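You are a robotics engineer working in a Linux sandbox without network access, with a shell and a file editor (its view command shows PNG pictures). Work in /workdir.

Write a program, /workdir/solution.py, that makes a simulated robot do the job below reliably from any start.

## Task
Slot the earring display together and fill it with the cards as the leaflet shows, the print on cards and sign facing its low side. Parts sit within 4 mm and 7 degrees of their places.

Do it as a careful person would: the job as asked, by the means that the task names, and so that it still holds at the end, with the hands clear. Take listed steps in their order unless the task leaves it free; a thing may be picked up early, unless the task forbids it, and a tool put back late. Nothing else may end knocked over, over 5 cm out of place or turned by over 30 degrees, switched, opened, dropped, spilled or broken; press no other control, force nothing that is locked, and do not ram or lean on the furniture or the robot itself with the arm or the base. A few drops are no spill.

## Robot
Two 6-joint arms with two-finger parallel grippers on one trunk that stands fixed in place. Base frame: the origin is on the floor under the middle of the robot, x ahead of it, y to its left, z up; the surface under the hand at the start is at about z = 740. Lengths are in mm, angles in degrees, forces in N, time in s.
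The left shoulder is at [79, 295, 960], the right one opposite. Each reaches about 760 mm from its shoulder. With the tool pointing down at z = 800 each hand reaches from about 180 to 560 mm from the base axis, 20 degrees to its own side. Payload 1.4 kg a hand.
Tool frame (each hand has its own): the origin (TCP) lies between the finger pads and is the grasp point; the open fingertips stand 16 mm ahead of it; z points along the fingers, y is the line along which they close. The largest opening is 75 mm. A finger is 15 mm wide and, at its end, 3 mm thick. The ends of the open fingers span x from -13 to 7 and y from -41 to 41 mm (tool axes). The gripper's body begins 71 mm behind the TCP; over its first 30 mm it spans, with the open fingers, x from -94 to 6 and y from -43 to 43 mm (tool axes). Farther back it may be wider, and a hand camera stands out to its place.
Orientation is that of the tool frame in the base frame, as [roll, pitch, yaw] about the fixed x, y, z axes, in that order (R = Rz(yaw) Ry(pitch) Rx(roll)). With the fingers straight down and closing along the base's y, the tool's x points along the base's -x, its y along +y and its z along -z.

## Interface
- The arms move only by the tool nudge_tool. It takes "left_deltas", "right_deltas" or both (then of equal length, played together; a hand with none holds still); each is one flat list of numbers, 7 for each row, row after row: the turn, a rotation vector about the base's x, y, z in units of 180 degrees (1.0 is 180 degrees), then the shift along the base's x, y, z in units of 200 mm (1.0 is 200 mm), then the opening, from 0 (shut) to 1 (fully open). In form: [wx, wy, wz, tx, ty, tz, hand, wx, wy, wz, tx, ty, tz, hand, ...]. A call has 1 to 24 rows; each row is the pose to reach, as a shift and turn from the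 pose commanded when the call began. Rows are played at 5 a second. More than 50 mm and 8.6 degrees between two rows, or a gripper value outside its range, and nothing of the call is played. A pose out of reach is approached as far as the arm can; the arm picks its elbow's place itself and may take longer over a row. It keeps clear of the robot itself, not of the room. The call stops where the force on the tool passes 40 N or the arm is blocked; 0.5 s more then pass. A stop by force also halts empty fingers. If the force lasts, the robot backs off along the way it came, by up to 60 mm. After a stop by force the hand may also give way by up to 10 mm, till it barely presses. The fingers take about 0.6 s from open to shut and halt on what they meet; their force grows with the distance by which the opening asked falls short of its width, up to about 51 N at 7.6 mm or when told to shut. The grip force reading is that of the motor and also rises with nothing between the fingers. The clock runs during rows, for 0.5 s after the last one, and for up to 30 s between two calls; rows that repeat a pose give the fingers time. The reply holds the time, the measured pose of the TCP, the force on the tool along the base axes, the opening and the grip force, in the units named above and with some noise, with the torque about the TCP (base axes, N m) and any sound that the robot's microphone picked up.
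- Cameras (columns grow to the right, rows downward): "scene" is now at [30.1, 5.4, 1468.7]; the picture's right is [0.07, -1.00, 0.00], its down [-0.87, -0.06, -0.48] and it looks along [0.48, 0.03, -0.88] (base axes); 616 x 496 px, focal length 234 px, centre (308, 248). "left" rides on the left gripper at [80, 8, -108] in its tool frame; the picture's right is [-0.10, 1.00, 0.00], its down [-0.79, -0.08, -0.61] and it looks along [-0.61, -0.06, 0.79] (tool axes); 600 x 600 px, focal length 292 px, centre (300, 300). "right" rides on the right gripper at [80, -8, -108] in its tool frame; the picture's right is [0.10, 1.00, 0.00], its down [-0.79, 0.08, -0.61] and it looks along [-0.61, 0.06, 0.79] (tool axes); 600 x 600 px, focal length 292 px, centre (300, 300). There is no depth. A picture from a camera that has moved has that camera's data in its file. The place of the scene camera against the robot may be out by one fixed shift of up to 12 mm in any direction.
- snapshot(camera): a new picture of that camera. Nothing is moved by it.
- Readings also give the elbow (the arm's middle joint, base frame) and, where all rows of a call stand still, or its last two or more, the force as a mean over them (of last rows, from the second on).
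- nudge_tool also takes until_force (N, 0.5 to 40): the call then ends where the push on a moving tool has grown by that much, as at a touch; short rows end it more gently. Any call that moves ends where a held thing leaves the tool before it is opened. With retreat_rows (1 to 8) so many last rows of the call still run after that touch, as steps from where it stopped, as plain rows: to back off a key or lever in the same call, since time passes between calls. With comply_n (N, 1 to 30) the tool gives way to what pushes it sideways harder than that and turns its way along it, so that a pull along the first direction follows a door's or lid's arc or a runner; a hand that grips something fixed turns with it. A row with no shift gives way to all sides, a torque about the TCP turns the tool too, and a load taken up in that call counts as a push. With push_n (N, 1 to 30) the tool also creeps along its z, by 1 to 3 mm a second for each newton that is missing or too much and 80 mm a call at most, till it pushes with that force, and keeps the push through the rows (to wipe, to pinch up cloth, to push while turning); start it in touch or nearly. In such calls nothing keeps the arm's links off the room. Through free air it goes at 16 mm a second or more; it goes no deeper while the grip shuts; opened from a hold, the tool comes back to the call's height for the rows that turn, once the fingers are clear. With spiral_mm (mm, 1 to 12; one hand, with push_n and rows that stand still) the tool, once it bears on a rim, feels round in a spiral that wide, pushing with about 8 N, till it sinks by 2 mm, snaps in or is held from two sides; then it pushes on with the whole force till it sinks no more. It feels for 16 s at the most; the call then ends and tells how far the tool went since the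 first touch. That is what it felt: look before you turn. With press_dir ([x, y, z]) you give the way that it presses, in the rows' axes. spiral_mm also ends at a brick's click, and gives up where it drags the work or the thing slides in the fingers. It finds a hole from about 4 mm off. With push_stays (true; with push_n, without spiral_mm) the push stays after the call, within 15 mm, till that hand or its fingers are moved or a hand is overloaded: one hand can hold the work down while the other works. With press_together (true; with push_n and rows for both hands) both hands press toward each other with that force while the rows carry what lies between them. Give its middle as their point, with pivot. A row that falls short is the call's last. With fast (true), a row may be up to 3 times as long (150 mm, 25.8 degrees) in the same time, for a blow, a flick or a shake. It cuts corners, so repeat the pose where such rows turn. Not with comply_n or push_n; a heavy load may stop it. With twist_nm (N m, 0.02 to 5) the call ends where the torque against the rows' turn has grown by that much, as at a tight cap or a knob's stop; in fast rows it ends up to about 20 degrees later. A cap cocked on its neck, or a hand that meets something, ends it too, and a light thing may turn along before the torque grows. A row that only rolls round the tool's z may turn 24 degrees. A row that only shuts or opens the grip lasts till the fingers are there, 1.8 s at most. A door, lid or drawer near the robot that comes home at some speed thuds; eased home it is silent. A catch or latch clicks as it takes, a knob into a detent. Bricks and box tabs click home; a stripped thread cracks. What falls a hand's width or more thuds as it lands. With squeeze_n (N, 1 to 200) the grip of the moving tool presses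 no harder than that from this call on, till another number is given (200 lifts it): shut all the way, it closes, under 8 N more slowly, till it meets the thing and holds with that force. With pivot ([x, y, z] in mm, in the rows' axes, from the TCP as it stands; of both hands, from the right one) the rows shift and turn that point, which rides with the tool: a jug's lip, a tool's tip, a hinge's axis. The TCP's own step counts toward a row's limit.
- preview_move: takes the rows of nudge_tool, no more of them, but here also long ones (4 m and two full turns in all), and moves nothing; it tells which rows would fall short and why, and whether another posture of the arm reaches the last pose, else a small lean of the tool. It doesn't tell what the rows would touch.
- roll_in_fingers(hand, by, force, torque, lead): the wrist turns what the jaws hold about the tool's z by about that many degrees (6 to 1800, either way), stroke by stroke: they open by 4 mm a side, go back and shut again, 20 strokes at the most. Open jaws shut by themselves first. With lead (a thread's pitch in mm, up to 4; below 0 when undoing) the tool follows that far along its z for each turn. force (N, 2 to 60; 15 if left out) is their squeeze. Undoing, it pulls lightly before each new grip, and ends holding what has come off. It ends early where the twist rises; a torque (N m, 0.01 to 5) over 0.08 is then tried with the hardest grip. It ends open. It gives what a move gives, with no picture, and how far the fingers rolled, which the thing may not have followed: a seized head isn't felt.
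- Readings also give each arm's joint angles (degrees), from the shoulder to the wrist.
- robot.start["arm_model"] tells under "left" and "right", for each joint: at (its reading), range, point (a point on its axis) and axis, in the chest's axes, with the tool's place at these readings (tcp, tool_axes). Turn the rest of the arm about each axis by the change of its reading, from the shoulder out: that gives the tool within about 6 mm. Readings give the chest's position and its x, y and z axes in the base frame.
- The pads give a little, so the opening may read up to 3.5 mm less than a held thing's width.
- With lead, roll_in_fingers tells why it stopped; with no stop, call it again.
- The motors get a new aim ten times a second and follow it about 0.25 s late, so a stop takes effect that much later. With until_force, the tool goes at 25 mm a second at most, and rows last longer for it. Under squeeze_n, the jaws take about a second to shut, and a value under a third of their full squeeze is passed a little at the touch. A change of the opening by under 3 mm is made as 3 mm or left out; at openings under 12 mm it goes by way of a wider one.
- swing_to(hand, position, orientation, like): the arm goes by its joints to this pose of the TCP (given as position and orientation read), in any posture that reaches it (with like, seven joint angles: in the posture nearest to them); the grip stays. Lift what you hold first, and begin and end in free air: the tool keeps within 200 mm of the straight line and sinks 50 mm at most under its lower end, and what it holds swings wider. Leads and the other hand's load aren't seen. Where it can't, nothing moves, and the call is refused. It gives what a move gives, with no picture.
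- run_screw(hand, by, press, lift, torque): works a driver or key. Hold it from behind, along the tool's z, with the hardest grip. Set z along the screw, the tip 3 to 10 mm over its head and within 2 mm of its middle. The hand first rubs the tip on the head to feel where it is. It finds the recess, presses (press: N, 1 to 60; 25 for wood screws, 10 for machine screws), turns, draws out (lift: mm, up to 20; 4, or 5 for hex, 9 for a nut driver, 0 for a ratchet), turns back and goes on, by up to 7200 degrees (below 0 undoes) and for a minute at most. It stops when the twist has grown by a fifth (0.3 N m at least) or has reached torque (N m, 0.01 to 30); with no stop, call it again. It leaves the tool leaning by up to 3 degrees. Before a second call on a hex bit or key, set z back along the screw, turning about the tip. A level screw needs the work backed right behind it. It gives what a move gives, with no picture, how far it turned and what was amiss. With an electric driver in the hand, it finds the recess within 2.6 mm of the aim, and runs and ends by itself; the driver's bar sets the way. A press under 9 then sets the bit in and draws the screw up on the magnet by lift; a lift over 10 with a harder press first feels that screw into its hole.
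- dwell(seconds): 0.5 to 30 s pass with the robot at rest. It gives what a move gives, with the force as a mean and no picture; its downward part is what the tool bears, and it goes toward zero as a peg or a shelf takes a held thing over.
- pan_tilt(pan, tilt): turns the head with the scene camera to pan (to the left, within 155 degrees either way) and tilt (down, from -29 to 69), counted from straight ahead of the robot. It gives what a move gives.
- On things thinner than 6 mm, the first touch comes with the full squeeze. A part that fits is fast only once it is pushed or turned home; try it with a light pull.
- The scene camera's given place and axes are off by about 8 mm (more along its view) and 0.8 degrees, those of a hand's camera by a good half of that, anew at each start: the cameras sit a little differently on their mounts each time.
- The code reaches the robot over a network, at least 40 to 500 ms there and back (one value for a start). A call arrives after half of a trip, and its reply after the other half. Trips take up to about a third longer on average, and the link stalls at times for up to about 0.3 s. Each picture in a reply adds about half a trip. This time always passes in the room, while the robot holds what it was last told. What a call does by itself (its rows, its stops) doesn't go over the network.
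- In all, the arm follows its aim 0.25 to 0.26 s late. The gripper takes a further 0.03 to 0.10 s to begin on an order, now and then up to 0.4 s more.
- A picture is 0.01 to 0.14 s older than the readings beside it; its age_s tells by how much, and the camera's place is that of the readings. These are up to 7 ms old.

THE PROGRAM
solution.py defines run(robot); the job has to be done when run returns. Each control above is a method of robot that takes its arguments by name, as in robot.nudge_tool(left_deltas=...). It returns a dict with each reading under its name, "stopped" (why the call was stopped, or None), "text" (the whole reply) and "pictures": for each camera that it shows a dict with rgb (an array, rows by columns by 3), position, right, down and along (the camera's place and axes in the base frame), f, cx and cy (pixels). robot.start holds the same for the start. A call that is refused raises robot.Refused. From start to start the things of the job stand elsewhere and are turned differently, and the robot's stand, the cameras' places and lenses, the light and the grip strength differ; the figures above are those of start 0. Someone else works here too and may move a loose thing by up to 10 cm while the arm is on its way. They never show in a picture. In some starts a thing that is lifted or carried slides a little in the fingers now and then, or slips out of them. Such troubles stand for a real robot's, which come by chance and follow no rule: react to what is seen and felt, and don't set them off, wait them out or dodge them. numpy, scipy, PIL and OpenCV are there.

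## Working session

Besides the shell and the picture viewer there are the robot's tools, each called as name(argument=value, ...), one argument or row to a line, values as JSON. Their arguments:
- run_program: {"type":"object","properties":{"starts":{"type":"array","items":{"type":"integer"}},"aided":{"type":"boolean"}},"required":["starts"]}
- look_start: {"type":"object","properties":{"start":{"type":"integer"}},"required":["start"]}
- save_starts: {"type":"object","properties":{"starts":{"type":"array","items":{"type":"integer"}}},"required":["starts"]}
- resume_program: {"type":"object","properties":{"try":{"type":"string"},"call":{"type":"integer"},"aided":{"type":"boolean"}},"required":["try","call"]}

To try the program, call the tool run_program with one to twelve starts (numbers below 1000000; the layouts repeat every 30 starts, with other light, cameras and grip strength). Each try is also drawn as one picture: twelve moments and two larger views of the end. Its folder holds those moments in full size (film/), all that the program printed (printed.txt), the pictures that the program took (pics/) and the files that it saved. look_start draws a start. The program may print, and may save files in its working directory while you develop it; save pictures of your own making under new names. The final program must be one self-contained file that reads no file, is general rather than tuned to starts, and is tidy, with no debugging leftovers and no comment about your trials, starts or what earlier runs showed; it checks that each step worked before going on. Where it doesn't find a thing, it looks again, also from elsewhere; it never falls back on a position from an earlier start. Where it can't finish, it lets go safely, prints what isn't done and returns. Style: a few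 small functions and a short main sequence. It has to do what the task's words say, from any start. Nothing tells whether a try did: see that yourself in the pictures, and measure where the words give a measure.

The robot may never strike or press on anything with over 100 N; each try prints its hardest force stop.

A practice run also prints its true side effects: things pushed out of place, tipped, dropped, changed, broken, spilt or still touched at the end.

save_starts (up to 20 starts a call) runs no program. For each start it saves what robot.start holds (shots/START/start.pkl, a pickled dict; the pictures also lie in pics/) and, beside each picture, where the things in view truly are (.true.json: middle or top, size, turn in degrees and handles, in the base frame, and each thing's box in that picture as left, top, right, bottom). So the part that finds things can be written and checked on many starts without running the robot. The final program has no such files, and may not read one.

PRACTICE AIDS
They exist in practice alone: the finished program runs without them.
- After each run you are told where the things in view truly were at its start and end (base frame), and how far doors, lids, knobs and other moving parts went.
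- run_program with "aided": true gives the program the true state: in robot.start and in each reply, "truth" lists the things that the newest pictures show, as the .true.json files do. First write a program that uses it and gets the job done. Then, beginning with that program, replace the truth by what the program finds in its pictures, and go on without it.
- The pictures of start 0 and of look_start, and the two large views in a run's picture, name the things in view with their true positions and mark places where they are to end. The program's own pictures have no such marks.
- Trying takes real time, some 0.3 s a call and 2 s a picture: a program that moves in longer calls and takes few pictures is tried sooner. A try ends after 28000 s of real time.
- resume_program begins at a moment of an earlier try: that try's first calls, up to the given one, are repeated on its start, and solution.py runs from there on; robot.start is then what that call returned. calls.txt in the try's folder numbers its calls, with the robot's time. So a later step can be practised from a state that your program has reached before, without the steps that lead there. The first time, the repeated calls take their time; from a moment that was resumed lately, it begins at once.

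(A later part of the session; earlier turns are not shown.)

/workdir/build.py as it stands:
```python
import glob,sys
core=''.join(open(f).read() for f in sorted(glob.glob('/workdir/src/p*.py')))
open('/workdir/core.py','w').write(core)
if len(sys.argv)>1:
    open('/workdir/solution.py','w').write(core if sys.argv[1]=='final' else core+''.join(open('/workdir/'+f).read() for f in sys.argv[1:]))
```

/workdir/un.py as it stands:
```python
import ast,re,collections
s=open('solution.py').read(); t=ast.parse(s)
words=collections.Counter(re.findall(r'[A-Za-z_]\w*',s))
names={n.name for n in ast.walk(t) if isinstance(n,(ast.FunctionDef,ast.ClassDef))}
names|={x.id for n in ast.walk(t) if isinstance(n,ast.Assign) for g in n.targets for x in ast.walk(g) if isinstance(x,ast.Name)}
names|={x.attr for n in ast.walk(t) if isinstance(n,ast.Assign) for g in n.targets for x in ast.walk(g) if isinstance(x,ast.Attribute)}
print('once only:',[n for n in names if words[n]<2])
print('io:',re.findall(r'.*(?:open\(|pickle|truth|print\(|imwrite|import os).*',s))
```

run_program(
  starts=[137,152,158,134,162,163,164,165,166,167,168,169],
)

```text
start 137: the program ran to its end; ended at 1987 s after 1128 calls; force stops 0; side effects: none; picture: runs/052_start137/film.png
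truly, at the start (base frame, mm): display base middle [516.0, -67.0, 751.0], turned 35.0 degrees; stepped side middle [548.0, -300.0, 834.0], turned -92.0 degrees; stepped side middle [546.0, -352.0, 834.0], turned -92.0 degrees; slotted rail middle [289.0, 227.0, 749.0], turned -87.0 degrees; slotted rail middle [290.0, -247.0, 749.0], turned -100.0 degrees; slotted rail middle [344.0, 47.0, 749.0], turned -89.0 degrees; green earring card middle [522.0, 235.0, 775.0], turned -117.0 degrees; green earring card middle [500.0, 320.0, 775.0], turned -117.0 degrees; green earring card middle [543.0, 149.0, 775.0], turned -117.0 degrees; yellow earring card middle [440.0, 202.0, 775.0], turned -117.0 degrees; yellow earring card middle [604.0, 267.0, 775.0], turned -117.0 degrees; yellow earring card middle [552.0, 293.0, 775.0], turned -117.0 degrees; red earring card middle [573.0, 208.0, 775.0], turned -117.0 degrees; red earring card middle [491.0, 176.0, 775.0], turned -117.0 degrees; red earring card middle [470.0, 261.0, 775.0], turned -117.0 degrees; blue sign middle [550.0, -248.0, 768.0], turned 178.0 degrees
truly, at the end (base frame, mm): display base middle [381.0, -59.0, 751.0], turned 68.0 degrees; stepped side middle [417.0, 34.0, 836.0], turned -112.0 degrees; stepped side middle [344.0, -152.0, 836.0], turned -112.0 degrees; slotted rail middle [373.0, -56.0, 811.0], turned -112.0 degrees; slotted rail middle [414.0, -72.0, 841.0], turned -112.0 degrees; slotted rail middle [332.0, -39.0, 781.0], turned 68.0 degrees; green earring card middle [330.0, -39.0, 809.0], turned -112.0 degrees; green earring card middle [353.0, 20.0, 809.0], turned -112.0 degrees; green earring card middle [305.0, -96.0, 809.0], turned -112.0 degrees; yellow earring card middle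 [346.0, -112.0, 839.0], turned -112.0 degrees; yellow earring card middle [392.0, 4.0, 839.0], turned -112.0 degrees; yellow earring card middle [369.0, -54.0, 839.0], turned -112.0 degrees; red earring card middle [410.0, -70.0, 869.0], turned -112.0 degrees; red earring card middle [433.0, -13.0, 869.0], turned -112.0 degrees; red earring card middle [387.0, -128.0, 869.0], turned -112.0 degrees; blue sign middle [438.0, -82.0, 932.0], turned -112.0 degrees
done t 1986 real 2204 []

start 152: the program ran to its end; ended at 1986 s after 1153 calls; force stops 0; side effects: none; picture: runs/052_start152/film.png
truly, at the start (base frame, mm): display base middle [553.0, 49.0, 751.0], turned -107.0 degrees; stepped side middle [584.0, -238.0, 834.0], turned -93.0 degrees; stepped side middle [581.0, -290.0, 834.0], turned -93.0 degrees; slotted rail middle [620.0, 407.0, 749.0], turned 82.0 degrees; slotted rail middle [352.0, 3.0, 749.0], turned -88.0 degrees; slotted rail middle [398.0, 160.0, 749.0], turned -90.0 degrees; green earring card middle [497.0, 326.0, 775.0], turned -90.0 degrees; green earring card middle [439.0, 391.0, 775.0], turned -90.0 degrees; green earring card middle [556.0, 260.0, 775.0], turned -90.0 degrees; yellow earring card middle [440.0, 259.0, 775.0], turned -90.0 degrees; yellow earring card middle [555.0, 392.0, 775.0], turned -90.0 degrees; yellow earring card middle [497.0, 392.0, 775.0], turned -90.0 degrees; red earring card middle [555.0, 326.0, 775.0], turned -90.0 degrees; red earring card middle [498.0, 260.0, 775.0], turned -90.0 degrees; red earring card middle [439.0, 325.0, 775.0], turned -90.0 degrees; blue sign middle [586.0, -186.0, 768.0], turned 177.0 degrees
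truly, at the end (base frame, mm): display base middle [404.0, -17.0, 751.0], turned -104.0 degrees; stepped side middle [428.0, 78.0, 836.0], turned -104.0 degrees; stepped side middle [379.0, -114.0, 836.0], turned -104.0 degrees; slotted rail middle [353.0, -4.0, 781.0], turned -104.0 degrees; slotted rail middle [439.0, -27.0, 841.0], turned -104.0 degrees; slotted rail middle [396.0, -16.0, 811.0], turned -104.0 degrees; green earring card middle [349.0, -3.0, 809.0], turned -104.0 degrees; green earring card middle [334.0, -63.0, 809.0], turned -104.0 degrees; green earring card middle [365.0, 57.0, 809.0], turned -104.0 degrees; yellow earring card middle [381.0, -75.0, 839.0], turned -104.0 degrees; yellow earring card middle [412.0, 45.0, 839.0], turned -104.0 degrees; yellow earring card middle [392.0, -14.0, 839.0], turned -104.0 degrees; red earring card middle [450.0, 34.0, 869.0], turned -104.0 degrees; red earring card middle [419.0, -86.0, 869.0], turned -104.0 degrees; red earring card middle [435.0, -27.0, 869.0], turned -104.0 degrees; blue sign middle [464.0, -34.0, 932.0], turned -104.0 degrees
done t 1986 real 2137 []

start 158: the program ran to its end; ended at 1889 s after 1226 calls; force stops 0; side effects: none; picture: runs/052_start158/film.png
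truly, at the start (base frame, mm): display base middle [504.0, -42.0, 751.0], turned 95.0 degrees; stepped side middle [480.0, -314.0, 834.0], turned -89.0 degrees; stepped side middle [481.0, -366.0, 834.0], turned -89.0 degrees; slotted rail middle [243.0, 145.0, 749.0], turned -104.0 degrees; slotted rail middle [223.0, -166.0, 749.0], turned -92.0 degrees; slotted rail middle [325.0, -112.0, 749.0], turned -70.0 degrees; green earring card middle [411.0, 213.0, 775.0], turned -104.0 degrees; green earring card middle [370.0, 291.0, 775.0], turned -104.0 degrees; green earring card middle [451.0, 135.0, 775.0], turned -104.0 degrees; yellow earring card middle [339.0, 163.0, 775.0], turned -104.0 degrees; yellow earring card middle [483.0, 263.0, 775.0], turned -104.0 degrees; yellow earring card middle [427.0, 277.0, 775.0], turned -104.0 degrees; red earring card middle [467.0, 199.0, 775.0], turned -104.0 degrees; red earring card middle [395.0, 149.0, 775.0], turned -104.0 degrees; red earring card middle [354.0, 227.0, 775.0], turned -104.0 degrees; blue sign middle [479.0, -262.0, 768.0], turned -179.0 degrees
truly, at the end (base frame, mm): display base middle [393.0, -100.0, 751.0], turned 96.0 degrees; stepped side middle [382.0, -2.0, 836.0], turned -84.0 degrees; stepped side middle [403.0, -199.0, 836.0], turned -84.0 degrees; slotted rail middle [385.0, -101.0, 811.0], turned -84.0 degrees; slotted rail middle [341.0, -105.0, 781.0], turned -84.0 degrees; slotted rail middle [429.0, -97.0, 841.0], turned 96.0 degrees; green earring card middle [343.0, -166.0, 809.0], turned -84.0 degrees; green earring card middle [331.0, -43.0, 809.0], turned -84.0 degrees; green earring card middle [341.0, -104.0, 809.0], turned -84.0 degrees; yellow earring card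 middle [389.0, -163.0, 839.0], turned -84.0 degrees; yellow earring card middle [384.0, -100.0, 839.0], turned -84.0 degrees; yellow earring card middle [374.0, -39.0, 839.0], turned -84.0 degrees; red earring card middle [418.0, -36.0, 869.0], turned -84.0 degrees; red earring card middle [433.0, -159.0, 869.0], turned -84.0 degrees; red earring card middle [426.0, -98.0, 869.0], turned -84.0 degrees; blue sign middle [454.0, -92.0, 932.0], turned -84.0 degrees
done t 1888 real 2257 []

start 134: the program ran to its end; ended at 1721 s after 1069 calls; force stops 0; side effects: none; picture: runs/052_start134/film.png
truly, at the start (base frame, mm): display base middle [384.0, -53.0, 751.0], turned -89.0 degrees; stepped side middle [410.0, -308.0, 834.0], turned -112.0 degrees; stepped side middle [391.0, -357.0, 834.0], turned -112.0 degrees; slotted rail middle [275.0, 214.0, 749.0], turned 110.0 degrees; slotted rail middle [219.0, -28.0, 749.0], turned -94.0 degrees; slotted rail middle [578.0, -15.0, 749.0], turned 111.0 degrees; green earring card middle [426.0, 200.0, 775.0], turned -90.0 degrees; green earring card middle [368.0, 266.0, 775.0], turned -90.0 degrees; green earring card middle [484.0, 134.0, 775.0], turned -90.0 degrees; yellow earring card middle [368.0, 134.0, 775.0], turned -90.0 degrees; yellow earring card middle [484.0, 266.0, 775.0], turned -90.0 degrees; yellow earring card middle [426.0, 266.0, 775.0], turned -90.0 degrees; red earring card middle [484.0, 200.0, 775.0], turned -90.0 degrees; red earring card middle [426.0, 134.0, 775.0], turned -90.0 degrees; red earring card middle [368.0, 200.0, 775.0], turned -90.0 degrees; blue sign middle [429.0, -260.0, 768.0], turned 158.0 degrees
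truly, at the end (base frame, mm): display base middle [376.0, -61.0, 751.0], turned -96.0 degrees; stepped side middle [387.0, 38.0, 836.0], turned -96.0 degrees; stepped side middle [365.0, -159.0, 836.0], turned -96.0 degrees; slotted rail middle [412.0, -64.0, 841.0], turned 84.0 degrees; slotted rail middle [368.0, -59.0, 811.0], turned -96.0 degrees; slotted rail middle [324.0, -55.0, 781.0], turned -96.0 degrees; green earring card middle [331.0, 6.0, 809.0], turned -96.0 degrees; green earring card middle [320.0, -54.0, 809.0], turned -96.0 degrees; green earring card middle [313.0, -115.0, 809.0], turned -96.0 degrees; yellow earring card middle [357.0, -120.0, 839.0], turned -96.0 degrees; yellow earring card middle [364.0, -58.0, 839.0], turned -96.0 degrees; yellow earring card middle [371.0, 3.0, 839.0], turned -96.0 degrees; red earring card middle [416.0, -3.0, 869.0], turned -96.0 degrees; red earring card middle [409.0, -64.0, 869.0], turned -96.0 degrees; red earring card middle [401.0, -126.0, 869.0], turned -96.0 degrees; blue sign middle [438.0, -67.0, 932.0], turned -96.0 degrees
done t 1721 real 1872 []

start 162: the program ran to its end; ended at 2856 s after 1696 calls; force stops 0; side effects: none; picture: runs/052_start162/film.png
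truly, at the start (base frame, mm): display base middle [594.0, 80.0, 751.0], turned 169.0 degrees; stepped side middle [603.0, -145.0, 834.0], turned -84.0 degrees; stepped side middle [609.0, -196.0, 834.0], turned -84.0 degrees; slotted rail middle [336.0, 295.0, 749.0], turned -93.0 degrees; slotted rail middle [406.0, -186.0, 749.0], turned 88.0 degrees; slotted rail middle [390.0, 141.0, 749.0], turned -85.0 degrees; green earring card middle [511.0, 319.0, 775.0], turned -97.0 degrees; green earring card middle [461.0, 392.0, 775.0], turned -97.0 degrees; green earring card middle [560.0, 247.0, 775.0], turned -97.0 degrees; yellow earring card middle [445.0, 261.0, 775.0], turned -97.0 degrees; yellow earring card middle [577.0, 378.0, 775.0], turned -97.0 degrees; yellow earring card middle [519.0, 385.0, 775.0], turned -97.0 degrees; red earring card middle [568.0, 312.0, 775.0], turned -97.0 degrees; red earring card middle [503.0, 254.0, 775.0], turned -97.0 degrees; red earring card middle [453.0, 327.0, 775.0], turned -97.0 degrees; blue sign middle [597.0, -93.0, 768.0], turned -174.0 degrees
truly, at the end (base frame, mm): display base middle [401.0, 13.0, 751.0], turned -101.0 degrees; stepped side middle [420.0, 111.0, 836.0], turned -101.0 degrees; stepped side middle [382.0, -83.0, 836.0], turned -101.0 degrees; slotted rail middle [393.0, 15.0, 811.0], turned 79.0 degrees; slotted rail middle [436.0, 7.0, 841.0], turned -101.0 degrees; slotted rail middle [350.0, 23.0, 781.0], turned -101.0 degrees; green earring card middle [345.0, 23.0, 809.0], turned -101.0 degrees; green earring card middle [334.0, -37.0, 809.0], turned -101.0 degrees; green earring card middle [357.0, 85.0, 809.0], turned -101.0 degrees; yellow earring card middle [377.0,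 -45.0, 839.0], turned -101.0 degrees; yellow earring card middle [400.0, 76.0, 839.0], turned -101.0 degrees; yellow earring card middle [389.0, 16.0, 839.0], turned -101.0 degrees; red earring card middle [445.0, 69.0, 869.0], turned -101.0 degrees; red earring card middle [420.0, -53.0, 869.0], turned -101.0 degrees; red earring card middle [432.0, 8.0, 869.0], turned -101.0 degrees; blue sign middle [462.0, 3.0, 932.0], turned -101.0 degrees
done t 2855 real 3131 []

start 163: the program ran to its end; ended at 2096 s after 1262 calls; force stops 0; side effects: none; picture: runs/052_start163/film.png
truly, at the start (base frame, mm): display base middle [397.0, -9.0, 751.0], turned -22.0 degrees; stepped side middle [403.0, -247.0, 834.0], turned -81.0 degrees; stepped side middle [412.0, -298.0, 834.0], turned -81.0 degrees; slotted rail middle [396.0, 425.0, 749.0], turned -174.0 degrees; slotted rail middle [171.0, -57.0, 749.0], turned -89.0 degrees; slotted rail middle [232.0, 271.0, 749.0], turned 94.0 degrees; green earring card middle [368.0, 235.0, 775.0], turned -88.0 degrees; green earring card middle [307.0, 298.0, 775.0], turned -88.0 degrees; green earring card middle [428.0, 171.0, 775.0], turned -88.0 degrees; yellow earring card middle [312.0, 167.0, 775.0], turned -88.0 degrees; yellow earring card middle [423.0, 303.0, 775.0], turned -88.0 degrees; yellow earring card middle [365.0, 301.0, 775.0], turned -88.0 degrees; red earring card middle [426.0, 237.0, 775.0], turned -88.0 degrees; red earring card middle [370.0, 169.0, 775.0], turned -88.0 degrees; red earring card middle [310.0, 232.0, 775.0], turned -88.0 degrees; blue sign middle [395.0, -195.0, 768.0], turned -171.0 degrees
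truly, at the end (base frame, mm): display base middle [382.0, -29.0, 751.0], turned -83.0 degrees; stepped side middle [370.0, 70.0, 836.0], turned -83.0 degrees; stepped side middle [394.0, -127.0, 836.0], turned -83.0 degrees; slotted rail middle [418.0, -24.0, 841.0], turned 97.0 degrees; slotted rail middle [330.0, -35.0, 781.0], turned -83.0 degrees; slotted rail middle [374.0, -30.0, 811.0], turned 97.0 degrees; green earring card middle [326.0, -36.0, 809.0], turned -83.0 degrees; green earring card middle [319.0, 27.0, 809.0], turned -83.0 degrees; green earring card middle [335.0, -96.0, 809.0], turned -83.0 degrees; yellow earring card middle [379.0, -91.0, 839.0], turned -83.0 degrees; yellow earring card middle [370.0, -30.0, 839.0], turned -83.0 degrees; yellow earring card middle [366.0, 32.0, 839.0], turned -83.0 degrees; red earring card middle [414.0, -25.0, 869.0], turned -83.0 degrees; red earring card middle [423.0, -86.0, 869.0], turned -82.0 degrees; red earring card middle [406.0, 37.0, 869.0], turned -83.0 degrees; blue sign middle [444.0, -21.0, 932.0], turned -83.0 degrees
done t 2095 real 2366 []

start 164: the program ran to its end; ended at 1973 s after 1208 calls; force stops 0; side effects: none; picture: runs/052_start164/film.png
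truly, at the start (base frame, mm): display base middle [384.0, -53.0, 751.0], turned -89.0 degrees; stepped side middle [410.0, -308.0, 834.0], turned -112.0 degrees; stepped side middle [391.0, -357.0, 834.0], turned -112.0 degrees; slotted rail middle [275.0, 214.0, 749.0], turned 110.0 degrees; slotted rail middle [219.0, -28.0, 749.0], turned -94.0 degrees; slotted rail middle [578.0, -15.0, 749.0], turned 111.0 degrees; green earring card middle [426.0, 200.0, 775.0], turned -90.0 degrees; green earring card middle [368.0, 266.0, 775.0], turned -90.0 degrees; green earring card middle [484.0, 134.0, 775.0], turned -90.0 degrees; yellow earring card middle [368.0, 134.0, 775.0], turned -90.0 degrees; yellow earring card middle [484.0, 266.0, 775.0], turned -90.0 degrees; yellow earring card middle [426.0, 266.0, 775.0], turned -90.0 degrees; red earring card middle [484.0, 200.0, 775.0], turned -90.0 degrees; red earring card middle [426.0, 134.0, 775.0], turned -90.0 degrees; red earring card middle [368.0, 200.0, 775.0], turned -90.0 degrees; blue sign middle [429.0, -260.0, 768.0], turned 158.0 degrees
truly, at the end (base frame, mm): display base middle [383.0, -56.0, 751.0], turned -93.0 degrees; stepped side middle [389.0, 44.0, 836.0], turned -93.0 degrees; stepped side middle [378.0, -154.0, 836.0], turned -93.0 degrees; slotted rail middle [375.0, -55.0, 811.0], turned 87.0 degrees; slotted rail middle [419.0, -57.0, 841.0], turned -93.0 degrees; slotted rail middle [331.0, -52.0, 781.0], turned -93.0 degrees; green earring card middle [334.0, 10.0, 809.0], turned -93.0 degrees; green earring card middle [329.0, -52.0, 809.0], turned -93.0 degrees; green earring card middle [328.0, -114.0, 809.0], turned -93.0 degrees; yellow earring card middle [372.0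, -116.0, 839.0], turned -93.0 degrees; yellow earring card middle [378.0, 8.0, 839.0], turned -93.0 degrees; yellow earring card middle [375.0, -54.0, 839.0], turned -93.0 degrees; red earring card middle [419.0, 6.0, 869.0], turned -93.0 degrees; red earring card middle [412.0, -118.0, 870.0], turned -93.0 degrees; red earring card middle [415.0, -56.0, 869.0], turned -93.0 degrees; blue sign middle [445.0, -58.0, 932.0], turned -93.0 degrees
done t 1972 real 2379 []

start 165: the program ran to its end; ended at 2451 s after 1353 calls; force stops 0; side effects: none; picture: runs/052_start165/film.png
truly, at the start (base frame, mm): display base middle [536.0, -134.0, 751.0], turned -163.0 degrees; stepped side middle [519.0, -364.0, 834.0], turned -83.0 degrees; stepped side middle [525.0, -416.0, 834.0], turned -83.0 degrees; slotted rail middle [284.0, 145.0, 749.0], turned -85.0 degrees; slotted rail middle [293.0, -180.0, 749.0], turned -91.0 degrees; slotted rail middle [368.0, 42.0, 749.0], turned -91.0 degrees; green earring card middle [518.0, 125.0, 775.0], turned -69.0 degrees; green earring card middle [440.0, 165.0, 775.0], turned -69.0 degrees; green earring card middle [596.0, 85.0, 775.0], turned -69.0 degrees; yellow earring card middle [488.0, 42.0, 775.0], turned -69.0 degrees; yellow earring card middle [548.0, 208.0, 775.0], turned -69.0 degrees; yellow earring card middle [494.0, 186.0, 775.0], turned -69.0 degrees; red earring card middle [572.0, 146.0, 775.0], turned -69.0 degrees; red earring card middle [542.0, 64.0, 775.0], turned -69.0 degrees; red earring card middle [464.0, 104.0, 775.0], turned -69.0 degrees; blue sign middle [513.0, -313.0, 768.0], turned -173.0 degrees
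truly, at the end (base frame, mm): display base middle [369.0, -147.0, 751.0], turned -98.0 degrees; stepped side middle [382.0, -50.0, 836.0], turned -98.0 degrees; stepped side middle [355.0, -247.0, 836.0], turned -98.0 degrees; slotted rail middle [404.0, -153.0, 841.0], turned -98.0 degrees; slotted rail middle [361.0, -147.0, 811.0], turned -98.0 degrees; slotted rail middle [317.0, -141.0, 781.0], turned -98.0 degrees; green earring card middle [314.0, -140.0, 809.0], turned -98.0 degrees; green earring card middle [322.0, -79.0, 809.0], turned -98.0 degrees; green earring card middle [307.0, -201.0, 809.0], turned -98.0 degrees; yellow earring card middle [357.0, -146.0, 839.0], turned -98.0 degrees; yellow earring card middle [348.0, -207.0, 839.0], turned -98.0 degrees; yellow earring card middle [365.0, -84.0, 839.0], turned -98.0 degrees; red earring card middle [400.0, -153.0, 869.0], turned -98.0 degrees; red earring card middle [394.0, -214.0, 869.0], turned -98.0 degrees; red earring card middle [409.0, -91.0, 869.0], turned -98.0 degrees; blue sign middle [430.0, -156.0, 932.0], turned -98.0 degrees
done t 2451 real 2535 []

start 166: the program ran to its end; ended at 2262 s after 1383 calls; force stops 0; side effects: none; picture: runs/052_start166/film.png
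truly, at the start (base frame, mm): display base middle [510.0, -66.0, 751.0], turned -83.0 degrees; stepped side middle [554.0, -296.0, 834.0], turned -89.0 degrees; stepped side middle [555.0, -348.0, 834.0], turned -89.0 degrees; slotted rail middle [301.0, 203.0, 749.0], turned -85.0 degrees; slotted rail middle [274.0, -43.0, 749.0], turned -83.0 degrees; slotted rail middle [348.0, 72.0, 749.0], turned -89.0 degrees; green earring card middle [542.0, 209.0, 775.0], turned -114.0 degrees; green earring card middle [517.0, 293.0, 775.0], turned -114.0 degrees; green earring card middle [568.0, 125.0, 775.0], turned -114.0 degrees; yellow earring card middle [462.0, 172.0, 775.0], turned -114.0 degrees; yellow earring card middle [622.0, 245.0, 775.0], turned -114.0 degrees; yellow earring card middle [569.0, 269.0, 775.0], turned -114.0 degrees; red earring card middle [595.0, 185.0, 775.0], turned -114.0 degrees; red earring card middle [515.0, 148.0, 775.0], turned -114.0 degrees; red earring card middle [489.0, 233.0, 775.0], turned -114.0 degrees; blue sign middle [553.0, -244.0, 768.0], turned -179.0 degrees
truly, at the end (base frame, mm): display base middle [387.0, -65.0, 751.0], turned -84.0 degrees; stepped side middle [378.0, 34.0, 836.0], turned -84.0 degrees; stepped side middle [397.0, -163.0, 836.0], turned -84.0 degrees; slotted rail middle [336.0, -70.0, 781.0], turned -84.0 degrees; slotted rail middle [423.0, -61.0, 841.0], turned -84.0 degrees; slotted rail middle [379.0, -66.0, 812.0], turned 95.0 degrees; green earring card middle [331.0, -70.0, 809.0], turned -84.0 degrees; green earring card middle [325.0, -9.0, 809.0], turned -84.0 degrees; green earring card middle [337.0, -132.0, 809.0], turned -84.0 degrees; yellow earring card middle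 [383.0, -128.0, 839.0], turned -85.0 degrees; yellow earring card middle [375.0, -66.0, 839.0], turned -85.0 degrees; yellow earring card middle [369.0, -4.0, 840.0], turned -85.0 degrees; red earring card middle [415.0, 1.0, 869.0], turned -84.0 degrees; red earring card middle [425.0, -123.0, 869.0], turned -84.0 degrees; red earring card middle [419.0, -62.0, 869.0], turned -84.0 degrees; blue sign middle [449.0, -57.0, 932.0], turned -84.0 degrees
done t 2261 real 2516 []

start 167: the program ran to its end; ended at 2210 s after 1408 calls; force stops 0; side effects: none; picture: runs/052_start167/film.png
truly, at the start (base frame, mm): display base middle [516.0, -67.0, 751.0], turned 35.0 degrees; stepped side middle [548.0, -300.0, 834.0], turned -92.0 degrees; stepped side middle [546.0, -352.0, 834.0], turned -92.0 degrees; slotted rail middle [289.0, 227.0, 749.0], turned -87.0 degrees; slotted rail middle [290.0, -247.0, 749.0], turned -100.0 degrees; slotted rail middle [344.0, 47.0, 749.0], turned -89.0 degrees; green earring card middle [522.0, 235.0, 775.0], turned -117.0 degrees; green earring card middle [500.0, 320.0, 775.0], turned -117.0 degrees; green earring card middle [543.0, 149.0, 775.0], turned -117.0 degrees; yellow earring card middle [440.0, 202.0, 775.0], turned -117.0 degrees; yellow earring card middle [604.0, 267.0, 775.0], turned -117.0 degrees; yellow earring card middle [552.0, 293.0, 775.0], turned -117.0 degrees; red earring card middle [573.0, 208.0, 775.0], turned -117.0 degrees; red earring card middle [491.0, 176.0, 775.0], turned -117.0 degrees; red earring card middle [470.0, 261.0, 775.0], turned -117.0 degrees; blue sign middle [550.0, -248.0, 768.0], turned 178.0 degrees
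truly, at the end (base frame, mm): display base middle [370.0, -41.0, 751.0], turned 66.0 degrees; stepped side middle [411.0, 51.0, 836.0], turned -114.0 degrees; stepped side middle [329.0, -129.0, 836.0], turned -114.0 degrees; slotted rail middle [323.0, -18.0, 781.0], turned -115.0 degrees; slotted rail middle [403.0, -54.0, 841.0], turned 66.0 degrees; slotted rail middle [363.0, -36.0, 811.0], turned 66.0 degrees; green earring card middle [319.0, -16.0, 809.0], turned -115.0 degrees; green earring card middle [345.0, 40.0, 809.0], turned -115.0 degrees; green earring card middle [293.0, -73.0, 809.0], turned -115.0 degrees; yellow earring card middle [334.0, -91.0, 839.0], turned -114.0 degrees; yellow earring card middle [386.0, 21.0, 839.0], turned -114.0 degrees; yellow earring card middle [361.0, -35.0, 839.0], turned -114.0 degrees; red earring card middle [401.0, -53.0, 869.0], turned -114.0 degrees; red earring card middle [425.0, 4.0, 869.0], turned -114.0 degrees; red earring card middle [374.0, -109.0, 869.0], turned -114.0 degrees; blue sign middle [427.0, -65.0, 932.0], turned -114.0 degrees
done t 2210 real 2656 []

start 168: the program ran to its end; ended at 2371 s after 1168 calls; force stops 0; side effects: none; picture: runs/052_start168/film.png
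truly, at the start (base frame, mm): display base middle [505.0, -94.0, 751.0], turned 76.0 degrees; stepped side middle [424.0, -374.0, 834.0], turned -89.0 degrees; stepped side middle [425.0, -426.0, 834.0], turned -89.0 degrees; slotted rail middle [303.0, 130.0, 749.0], turned -91.0 degrees; slotted rail middle [311.0, -138.0, 749.0], turned -97.0 degrees; slotted rail middle [363.0, 120.0, 749.0], turned 95.0 degrees; green earring card middle [489.0, 183.0, 775.0], turned -83.0 degrees; green earring card middle [423.0, 242.0, 775.0], turned -83.0 degrees; green earring card middle [555.0, 125.0, 775.0], turned -83.0 degrees; yellow earring card middle [440.0, 111.0, 775.0], turned -83.0 degrees; yellow earring card middle [538.0, 256.0, 775.0], turned -83.0 degrees; yellow earring card middle [481.0, 249.0, 775.0], turned -83.0 degrees; red earring card middle [547.0, 190.0, 775.0], turned -83.0 degrees; red earring card middle [497.0, 118.0, 775.0], turned -83.0 degrees; red earring card middle [431.0, 176.0, 775.0], turned -83.0 degrees; blue sign middle [424.0, -322.0, 768.0], turned -179.0 degrees
truly, at the end (base frame, mm): display base middle [405.0, -98.0, 751.0], turned 79.0 degrees; stepped side middle [424.0, -2.0, 836.0], turned -101.0 degrees; stepped side middle [386.0, -197.0, 836.0], turned -101.0 degrees; slotted rail middle [397.0, -98.0, 811.0], turned -101.0 degrees; slotted rail middle [440.0, -106.0, 841.0], turned -101.0 degrees; slotted rail middle [354.0, -89.0, 781.0], turned 79.0 degrees; green earring card middle [338.0, -149.0, 809.0], turned -101.0 degrees; green earring card middle [365.0, -27.0, 809.0], turned -101.0 degrees; green earring card middle [352.0, -88.0, 809.0], turned -101.0 degrees; yellow earring card middle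 [393.0, -96.0, 839.0], turned -101.0 degrees; yellow earring card middle [407.0, -36.0, 839.0], turned -101.0 degrees; yellow earring card middle [381.0, -157.0, 839.0], turned -101.0 degrees; red earring card middle [426.0, -166.0, 869.0], turned -101.0 degrees; red earring card middle [448.0, -44.0, 869.0], turned -101.0 degrees; red earring card middle [436.0, -106.0, 869.0], turned -101.0 degrees; blue sign middle [466.0, -110.0, 932.0], turned -101.0 degrees
done t 2370 real 2435 []

start 169: the program ran to its end; ended at 1802 s after 1069 calls; force stops 0; side effects: none; picture: runs/052_start169/film.png
truly, at the start (base frame, mm): display base middle [527.0, -130.0, 751.0], turned -147.0 degrees; stepped side middle [474.0, -380.0, 834.0], turned -91.0 degrees; stepped side middle [473.0, -432.0, 834.0], turned -91.0 degrees; slotted rail middle [315.0, 166.0, 749.0], turned 97.0 degrees; slotted rail middle [341.0, -155.0, 749.0], turned -85.0 degrees; slotted rail middle [400.0, 219.0, 749.0], turned 90.0 degrees; green earring card middle [543.0, 173.0, 775.0], turned -106.0 degrees; green earring card middle [505.0, 252.0, 775.0], turned -106.0 degrees; green earring card middle [581.0, 94.0, 775.0], turned -106.0 degrees; yellow earring card middle [469.0, 126.0, 775.0], turned -106.0 degrees; yellow earring card middle [617.0, 221.0, 775.0], turned -106.0 degrees; yellow earring card middle [561.0, 237.0, 775.0], turned -106.0 degrees; red earring card middle [599.0, 157.0, 775.0], turned -106.0 degrees; red earring card middle [525.0, 110.0, 775.0], turned -106.0 degrees; red earring card middle [487.0, 189.0, 775.0], turned -106.0 degrees; blue sign middle [475.0, -328.0, 768.0], turned 179.0 degrees
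truly, at the end (base frame, mm): display base middle [409.0, -87.0, 751.0], turned -92.0 degrees; stepped side middle [411.0, 13.0, 836.0], turned -92.0 degrees; stepped side middle [406.0, -186.0, 836.0], turned -92.0 degrees; slotted rail middle [445.0, -88.0, 841.0], turned 88.0 degrees; slotted rail middle [357.0, -85.0, 781.0], turned -91.0 degrees; slotted rail middle [400.0, -86.0, 811.0], turned 88.0 degrees; green earring card middle [352.0, -85.0, 809.0], turned -91.0 degrees; green earring card middle [354.0, -23.0, 809.0], turned -91.0 degrees; green earring card middle [351.0, -147.0, 809.0], turned -91.0 degrees; yellow earring card middle [396.0, -148.0, 839.0], turned -92.0 degrees; yellow earring card middle [398.0, -24.0, 839.0], turned -92.0 degrees; yellow earring card middle [396.0, -86.0, 839.0], turned -92.0 degrees; red earring card middle [446.0, -25.0, 869.0], turned -92.0 degrees; red earring card middle [440.0, -87.0, 869.0], turned -92.0 degrees; red earring card middle [439.0, -150.0, 869.0], turned -92.0 degrees; blue sign middle [471.0, -89.0, 932.0], turned -92.0 degrees
done t 1802 real 2063 []
```

```bash
cd /workdir && ls && cp -r src src_052 && python3 build.py final && python3 un.py; cp solution.py final_052.py; wc solution.py; grep -E "sway|squared|RESEAT|TROUBLE" runs/052_*/log.txt | cut -c1-200 | head -80
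```

```text
a1.py
a2.py
a3.py
a4.py
a5.py
anch.py
build.py
cast.py
cast2.py
chk.py
ck02.z
ck03.z
ck04.z
ck05.z
ck06.z
ck07.z
ck09.z
ck10.z
core.py
crop.py
dbg.py
dev.py
devcore.py
dm.py
dn.py
dw.py
e1.py
e2.py
e3.py
e4.py
e5.py
e6.py
e7.py
e8.py
e9.py
ed.py
exp1.py
f1.py
f2.py
fake.py
falls.py
feas.py
feas2.py
ff.py
fin.py
fin2.py
fin3.py
final_043.py
final_049.py
fk.py
free508.png
hm.py
keep139
kin.py
lib0.py
lk.py
log.txt
lv.py
m1.py
m2.py
meas.py
meas2.py
meas3.py
measure.py
mk.sh
mk_t.py
mont.py
o4.py
o5.py
opt.py
pics
q.py
rk.py
rl.sh
runs
s1.py
s1.txt
s2.txt
shots
sl.py
sm.py
solution.py
sr.py
src
src_022
src_023
src_026
src_029
src_034
src_035
src_037
src_039
src_040
src_041
src_042
src_043
src_045
src_048
src_049
src_051
st.py
start0
sub.py
t.txt
t043.txt
t049.txt
t051.txt
t1.py
t13.py
t148.py
t2.py
t3.py
t4.py
t5.py
t508.py
tr.py
un.py
v
vis0.py
which.py
x.py
zz.py
once only: []
io: ['def footprint(place, shape, border):', '                  and self.free[cell_of(footprint(shift @ self.holder.pose, CARD_HOLDER, 15))].all()]', '                if len(sites) < count and self.free[cell_of(footprint(site, BASE, 2))].all():', '            if all(gap(moved(place, BASE.solids), holders) > need and self.free[cell_of(footprint(place, BASE, -5))].all() for place in path):', '                if self.free[cell_of(footprint(place, RAIL, 13))].all() and (room := min(gap(solids, others, 36) + 9, gap(solids, swept, 45))) > 0:', '        print(f"Stopped, as {trouble}.")', '        print("Not in place:", ", ".join(display.undone()))']
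  2545  16023 130129 solution.py
runs/052_start134/log.txt:   squared [0.0 0.0 -14.0] [4.9 -0.0 0.0] -> [-1.1 0.2 -0.2] [0.9 0.2 0.1] r-0.1 lean-0.9
runs/052_start134/log.txt:   squared [0.0 0.0 -14.0] [5.8 -0.0 0.0] -> [-0.9 0.2 -0.4] [0.9 0.2 0.1] r-0.1 lean-0.5
runs/052_start134/log.txt:   squared [0.0 0.0 -14.0] [6.1 0.0 0.0] -> [-0.6 0.2 -0.4] [1.2 0.2 0.5] r-0.1 lean-0.4
runs/052_start134/log.txt:  RESEAT rail [0.0 0.3 1.1 -0.1 0.7 0.0]
runs/052_start134/log.txt:  RESEAT rail [0.1 0.1 1.5 -0.1 -0.9 0.1]
runs/052_start134/log.txt: 442 t728 sway 0.18 lean0.2 lifts [1.7 -0.7] [-0.1 -0.4] [-0.0 -0.3] x[0.1 -0.2 0.2]
runs/052_start134/log.txt:  TROUBLE the left arm was stopped: stopped in row 4 (left hand): the held thing left the tool; the commanded pose is now the measured one
runs/052_start134/log.txt: 1032 t1638 sway 0.41 lean-0.1 lifts [-0.1 -0.5] [-0.2 0.5] [-0.0 0.5] [0.7 0.3] x[-0.4 -0.5 -0.4 -0.5]
runs/052_start137/log.txt:   squared [0.0 0.0 -14.0] [-6.5 -0.0 0.0] -> [-1.7 0.1 -0.0] [-0.9 -0.1 -0.3] r0.4 lean-0.5
runs/052_start137/log.txt:  TROUBLE the left arm cannot go that far
runs/052_start137/log.txt: 409 t747 sway 1.48 lean1.1 lifts [0.6 0.5] [0.3 0.4] [0.0 -0.1] x[1.6 0.8 0.7]
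runs/052_start137/log.txt:  RESEAT rail [-0.1 0.6 0.5 5.1 0.0 0.0]
runs/052_start137/log.txt:   squared [0.0 0.0 -14.0] [-4.9 -0.0 -0.0] -> [-0.5 0.2 -0.3] [0.6 -0.1 -0.2] r0.5 lean1.0
runs/052_start137/log.txt:   squared [0.0 0.0 -14.0] [-6.1 -0.0 -0.0] -> [-0.5 0.1 -0.4] [0.2 -0.1 -0.2] r0.4 lean0.8
runs/052_start137/log.txt:   squared [0.0 0.0 -14.0] [-7.0 -0.0 -0.0] -> [-0.4 0.1 -0.5] [-0.2 -0.1 -0.3] r0.4 lean0.7
runs/052_start137/log.txt:   squared [0.0 0.0 -14.0] [-7.6 -0.0 -0.0] -> [-0.5 0.0 -0.5] [-0.5 0.0 -0.3] r0.3 lean0.5
runs/052_start137/log.txt:   squared [0.0 0.0 -14.0] [-8.1 -0.0 -0.0] -> [-0.4 0.0 -0.5] [-0.5 0.0 -0.2] r0.4 lean0.3
runs/052_start137/log.txt:  RESEAT rail [-0.4 -0.1 1.7 -1.2 -0.8 0.0]
runs/052_start137/log.txt: 512 t912 sway 0.30 lean-0.2 lifts [-0.2 -0.2] [0.3 0.1] [-0.0 -0.4] x[-0.4 -1.1 -0.2]
runs/052_start137/log.txt: 1099 t1911 sway 0.05 lean0.2 lifts [0.1 -0.4] [-0.0 -0.3] [0.0 0.0] [0.8 0.6] x[0.1 -0.1 -0.2 0.7]
runs/052_start152/log.txt:   squared [-0.1 0.0 -14.0] [-4.9 -0.0 0.0] -> [-1.0 -0.0 0.3] [0.8 0.1 -0.6] r-0.2 lean0.6
runs/052_start152/log.txt:   squared [-0.1 0.0 -14.0] [-5.2 -0.0 0.0] -> [-1.0 -0.1 0.2] [0.4 0.2 -0.8] r-0.2 lean0.4
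runs/052_start152/log.txt: 422 t764 sway 2.70 lean1.9 lifts [-0.3 -0.2] [0.1 -0.1] [-0.0 -0.3] x[2.7 1.6 0.9]
runs/052_start152/log.txt:  RESEAT rail [-0.0 0.0 -0.2 0.2 -0.0 -0.1]
runs/052_start152/log.txt:   squared [-0.1 0.0 -14.0] [-5.6 -0.0 0.0] -> [-0.8 -0.0 -0.2] [2.1 1.0 -1.3] r0.1 lean1.0
runs/052_start152/log.txt:   squared [-0.1 0.0 -14.0] [-6.3 -0.0 0.0] -> [-0.8 0.0 -0.2] [2.5 1.1 -1.3] r0.0 lean0.6
runs/052_start152/log.txt:   squared [-0.1 0.0 -14.0] [-6.4 -0.0 0.0] -> [-0.8 -0.0 -0.2] [3.0 1.2 -1.6] r0.1 lean0.1
runs/052_start152/log.txt: 474 t840 sway 1.46 lean1.0 lifts [-0.0 -1.0] [0.1 2.3] [0.1 0.7] x[1.4 1.1 0.5]
runs/052_start152/log.txt:  RESEAT rail [-0.1 0.3 -0.5 0.4 0.3 0.0]
runs/052_start152/log.txt:  RESEAT rail [-0.2 -0.0 1.9 0.2 -1.2 -0.2]
runs/052_start152/log.txt: 535 t973 sway 1.57 lean1.2 lifts [-0.4 -0.5] [-0.5 -0.3] [-0.3 -0.0] x[1.7 0.7 0.7]
runs/052_start152/log.txt:  RESEAT rail [0.0 0.3 -0.4 -0.0 0.0 0.1]
runs/052_start152/log.txt:   squared [-0.0 0.0 -14.0] [-4.9 0.0 0.0] -> [-1.0 -0.1 -0.0] [-0.2 0.2 -0.2] r-0.1 lean1.0
runs/052_start152/log.txt:   squared [-0.0 0.0 -14.0] [-6.2 -0.0 0.0] -> [-1.0 -0.0 -0.1] [0.1 0.3 -0.1] r-0.1 lean0.7
runs/052_start152/log.txt:   squared [-0.0 0.0 -14.0] [-6.6 -0.0 0.0] -> [-0.9 0.0 -0.1] [0.4 0.2 -0.2] r-0.1 lean0.6
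runs/052_start152/log.txt:   squared [-0.1 0.0 -14.0] [-7.2 -0.0 0.0] -> [-1.1 -0.0 -0.0] [0.8 0.4 -0.4] r-0.1 lean0.4
runs/052_start152/log.txt: 592 t1055 sway 0.80 lean0.6 lifts [-0.2 -1.2] [-0.0 0.3] [0.3 0.6] x[0.8 0.3 0.3]
runs/052_start152/log.txt: 1125 t1921 sway 0.73 lean1.0 lifts [-0.1 0.2] [0.2 -0.1] [0.2 -0.2] [0.8 1.6] x[1.6 0.7 0.3 2.1]
runs/052_start158/log.txt:   squared [0.0 -0.0 -14.0] [6.0 -0.0 0.0] -> [-0.8 -0.1 -0.1] [1.1 0.1 1.5] r-0.0 lean-0.8
runs/052_start158/log.txt:   squared [0.0 -0.0 -14.0] [5.6 -0.0 0.0] -> [-0.5 -0.1 -0.1] [1.3 0.1 1.4] r0.2 lean-0.2
runs/052_start158/log.txt: 453 t727 sway 1.15 lean1.1 lifts [2.2 -0.9] [0.2 -0.1] [0.2 -0.4] x[1.3 0.9 0.3]
runs/052_start158/log.txt:  RESEAT rail [-0.2 0.4 0.6 0.0 0.9 0.3]
runs/052_start158/log.txt:   squared [0.0 -0.0 -14.0] [-4.3 -0.0 -0.0] -> [-0.9 -0.5 -0.3] [-0.0 0.3 -0.1] r0.2 lean-0.9
runs/052_start158/log.txt:   squared [0.0 -0.0 -14.0] [3.6 0.0 0.0] -> [-0.9 -0.4 -0.2] [1.1 0.4 -0.1] r0.2 lean-0.2
runs/052_start158/log.txt:  RESEAT rail [-0.2 0.0 2.2 -0.1 -1.2 -0.0]
runs/052_start158/log.txt:  RESEAT rail [0.2 -0.0 1.2 -0.2 0.7 0.1]
runs/052_start158/log.txt:   squared [0.0 0.0 -14.0] [-4.2 -0.0 -0.0] -> [-0.9 -0.3 -0.1] [0.9 0.8 -0.8] r0.0 lean-0.5
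runs/052_start158/log.txt:   squared [-0.0 0.0 -14.0] [3.6 0.0 -0.0] -> [-0.9 -0.2 -0.1] [1.3 0.8 -0.7] r-0.0 lean-0.5
runs/052_start158/log.txt:   squared [-0.0 0.0 -14.0] [4.2 0.0 -0.0] -> [-0.9 -0.2 -0.1] [1.8 0.6 -0.5] r0.1 lean-0.4
runs/052_start158/log.txt:  RESEAT rail [0.0 -0.1 1.8 -0.6 -1.0 0.1]
runs/052_start158/log.txt: 637 t983 sway 1.16 lean0.8 lifts [2.6 -0.5] [0.0 -0.2] [0.2 -0.3] x[1.2 0.7 -0.3]
runs/052_start158/log.txt: 1197 t1820 sway 0.80 lean0.7 lifts [0.0 -0.6] [-0.1 0.1] [-0.1 -0.0] [0.7 0.5] x[0.9 0.5 -0.1 -0.7]
runs/052_start162/log.txt:   squared [0.0 0.0 -14.0] [-5.3 -0.0 -0.0] -> [-1.0 0.1 -0.1] [-0.7 0.1 0.2] r0.1 lean-0.5
runs/052_start162/log.txt:  TROUBLE the left arm was stopped: stopped in row 11 (left hand): the held thing left the tool; the commanded pose is now the measured one
runs/052_start162/log.txt:  TROUBLE no way to look at the rail
runs/052_start162/log.txt:  TROUBLE no way to look at the rail
runs/052_start162/log.txt:  TROUBLE the rail has fallen out of sight
runs/052_start162/log.txt:  TROUBLE the left arm was stopped: stopped in row 10 (left hand): the held thing left the tool; the commanded pose is now the measured one
runs/052_start162/log.txt:  TROUBLE the left arm was stopped: stopped in row 7 (left hand): the held thing left the tool; the commanded pose is now the measured one
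runs/052_start162/log.txt: 675 t1283 sway 1.82 lean-0.8 lifts [-0.5 -0.6] [1.7 -0.3] [-0.3 -0.1] x[-1.8 -1.2 0.3]
runs/052_start162/log.txt:  RESEAT rail [-0.5 0.2 -0.6 0.1 0.0 0.1]
runs/052_start162/log.txt:   squared [0.0 0.0 -14.0] [5.2 -0.0 0.0] -> [-0.7 0.8 -0.4] [1.0 0.3 0.1] r0.3 lean-1.0
runs/052_start162/log.txt:   squared [0.0 0.0 -14.0] [6.2 0.0 0.0] -> [-0.4 0.9 -0.4] [1.2 0.1 -0.1] r0.4 lean-0.0
runs/052_start162/log.txt:  RESEAT rail [-0.2 0.0 3.3 0.6 1.8 0.0]
runs/052_start162/log.txt: 760 t1418 sway 1.77 lean-1.0 lifts [-0.4 1.7] [-0.1 -0.6] [-0.2 0.3] x[-1.7 -0.9 -0.2]
runs/052_start162/log.txt:  RESEAT rail [-0.2 0.3 0.7 -1.3 -0.6 -0.1]
runs/052_start162/log.txt:   squared [0.0 0.0 -14.0] [4.3 0.0 0.0] -> [1.2 0.5 -0.4] [1.2 -0.0 0.2] r-0.3 lean2.1
runs/052_start162/log.txt:   squared [-0.0 0.0 -14.0] [-3.6 0.0 0.0] -> [0.2 0.0 0.2] [1.1 0.0 0.0] r0.1 lean1.7
runs/052_start162/log.txt:   squared [-0.0 0.0 -14.0] [-5.2 -0.0 0.0] -> [-1.1 -0.2 0.4] [1.1 -0.0 -0.0] r0.4 lean1.1
runs/052_start162/log.txt:   squared [-0.0 0.0 -14.0] [-5.9 -0.0 0.0] -> [-1.0 -0.2 0.3] [1.0 -0.0 -0.1] r0.4 lean0.8
runs/052_start162/log.txt:   squared [-0.0 0.0 -14.0] [-6.6 -0.0 0.0] -> [-1.0 -0.4 0.5] [1.0 0.0 -0.0] r0.7 lean0.8
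runs/052_start162/log.txt:   squared [-0.0 0.0 -14.0] [-7.7 -0.0 0.0] -> [-1.0 -0.3 0.6] [1.0 0.1 0.1] r1.1 lean0.6
runs/052_start162/log.txt:  RESEAT rail [0.1 0.2 2.9 0.1 1.7 -0.0]
runs/052_start162/log.txt:  RESEAT rail [0.4 0.3 1.2 0.3 -1.2 -0.2]
runs/052_start162/log.txt:  RESEAT rail [0.4 0.2 2.6 -0.8 1.5 -0.0]
runs/052_start162/log.txt:  RESEAT rail [0.2 0.7 4.7 5.1 -2.2 0.2]
runs/052_start162/log.txt:  RESEAT rail [-0.5 -0.1 2.6 -1.1 -1.4 0.1]
runs/052_start162/log.txt:   squared [0.0 0.0 -14.0] [5.2 -0.0 0.0] -> [1.5 0.2 -0.6] [0.6 -0.4 -1.0] r-0.3 lean-0.2
runs/052_start162/log.txt:  TROUBLE the rail does not sit right
runs/052_start162/log.txt: 1065 t1891 sway 0.34 lean-0.8 lifts [-0.4 0.0] [2.5 0.0] [0.2 0.2] x[-0.3 -0.1 -0.2]
```

```bash
cd /workdir && cat meas.py; head -3 t051.txt; ls runs/052_start162; cat build.py
```

```text
"""Lines: start | base x y | side x y z (2) | rails (3) | green (3) | yellow (3) | red (3) | sign ; worst distance from the nominal places on the base."""
import sys, numpy as np
for l in open(sys.argv[1]):
    if not l.strip(): continue
    v = np.array(l.replace('|', ' ').split(), float); s, base, P = int(v[0]), v[1:3], v[3:].reshape(-1, 3)
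    u = P[0, :2] - P[1, :2]; u /= np.linalg.norm(u); u *= np.sign(u[1]); w = np.array([u[1], -u[0]])
    L = np.c_[(P[:, :2] - base) @ u, (P[:, :2] - base) @ w, P[:, 2]]
    N = dict(side=[(x, 0, 836) for x in (-100, 100)], rail=[(0, -52, 781), (0, -8, 811), (0, 36, 841)],
             green=[(x, -54, 809) for x in (-62, 0, 62)], yellow=[(x, -10, 839) for x in (-62, 0, 62)], red=[(x, 34, 869) for x in (-62, 0, 62)], sign=[(0, 62, 932)])
    k, out = 0, []
    for name, n in N.items():
        D = np.linalg.norm(L[k:k + len(n), None] - np.array(n), axis=2); k += len(n)
        out.append(f'{name} {max(D.min(0).max(), D.min(1).max()):.1f}')
    print(s, *out)
137|377 -61|413 31 836 341 -154 836|370 -59 811 411 -74 841 329 -42 781|325 -40 809 348 18 809 303 -98 809|343 -115 839 388 1 839 368 -57 839|407 -73 869 429 -15 869 385 -131 869|435 -82 932
140|393 -91|393 9 836 392 -191 836|429 -92 841 385 -92 811 341 -91 781|337 -91 809 337 -28 809 336 -153 809|381 -154 839 384 -91 839 383 -30 839|425 -30 869 424 -154 869 425 -92 869|454 -91 932
141|427 -94|432 4 836 422 -194 836|375 -92 781 463 -97 841 419 -94 811|370 -153 809 371 -91 809 375 -29 809|412 -155 839 415 -94 839 418 -32 839|466 -34 869 456 -158 869 459 -97 869|489 -98 932
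calls.txt
ck01.z
ck02.z
ck03.z
ck04.z
ck05.z
ck06.z
ck07.z
ck09.z
ck10.z
ckr1041.z
ckr392.z
ckr426.z
ckr465.z
ckr494.z
film
film.png
log.txt
pics
printed.txt
solution.py
import glob,sys
core=''.join(open(f).read() for f in sorted(glob.glob('/workdir/src/p*.py')))
open('/workdir/core.py','w').write(core)
if len(sys.argv)>1:
    open('/workdir/solution.py','w').write(core if sys.argv[1]=='final' else core+''.join(open('/workdir/'+f).read() for f in sys.argv[1:]))
```

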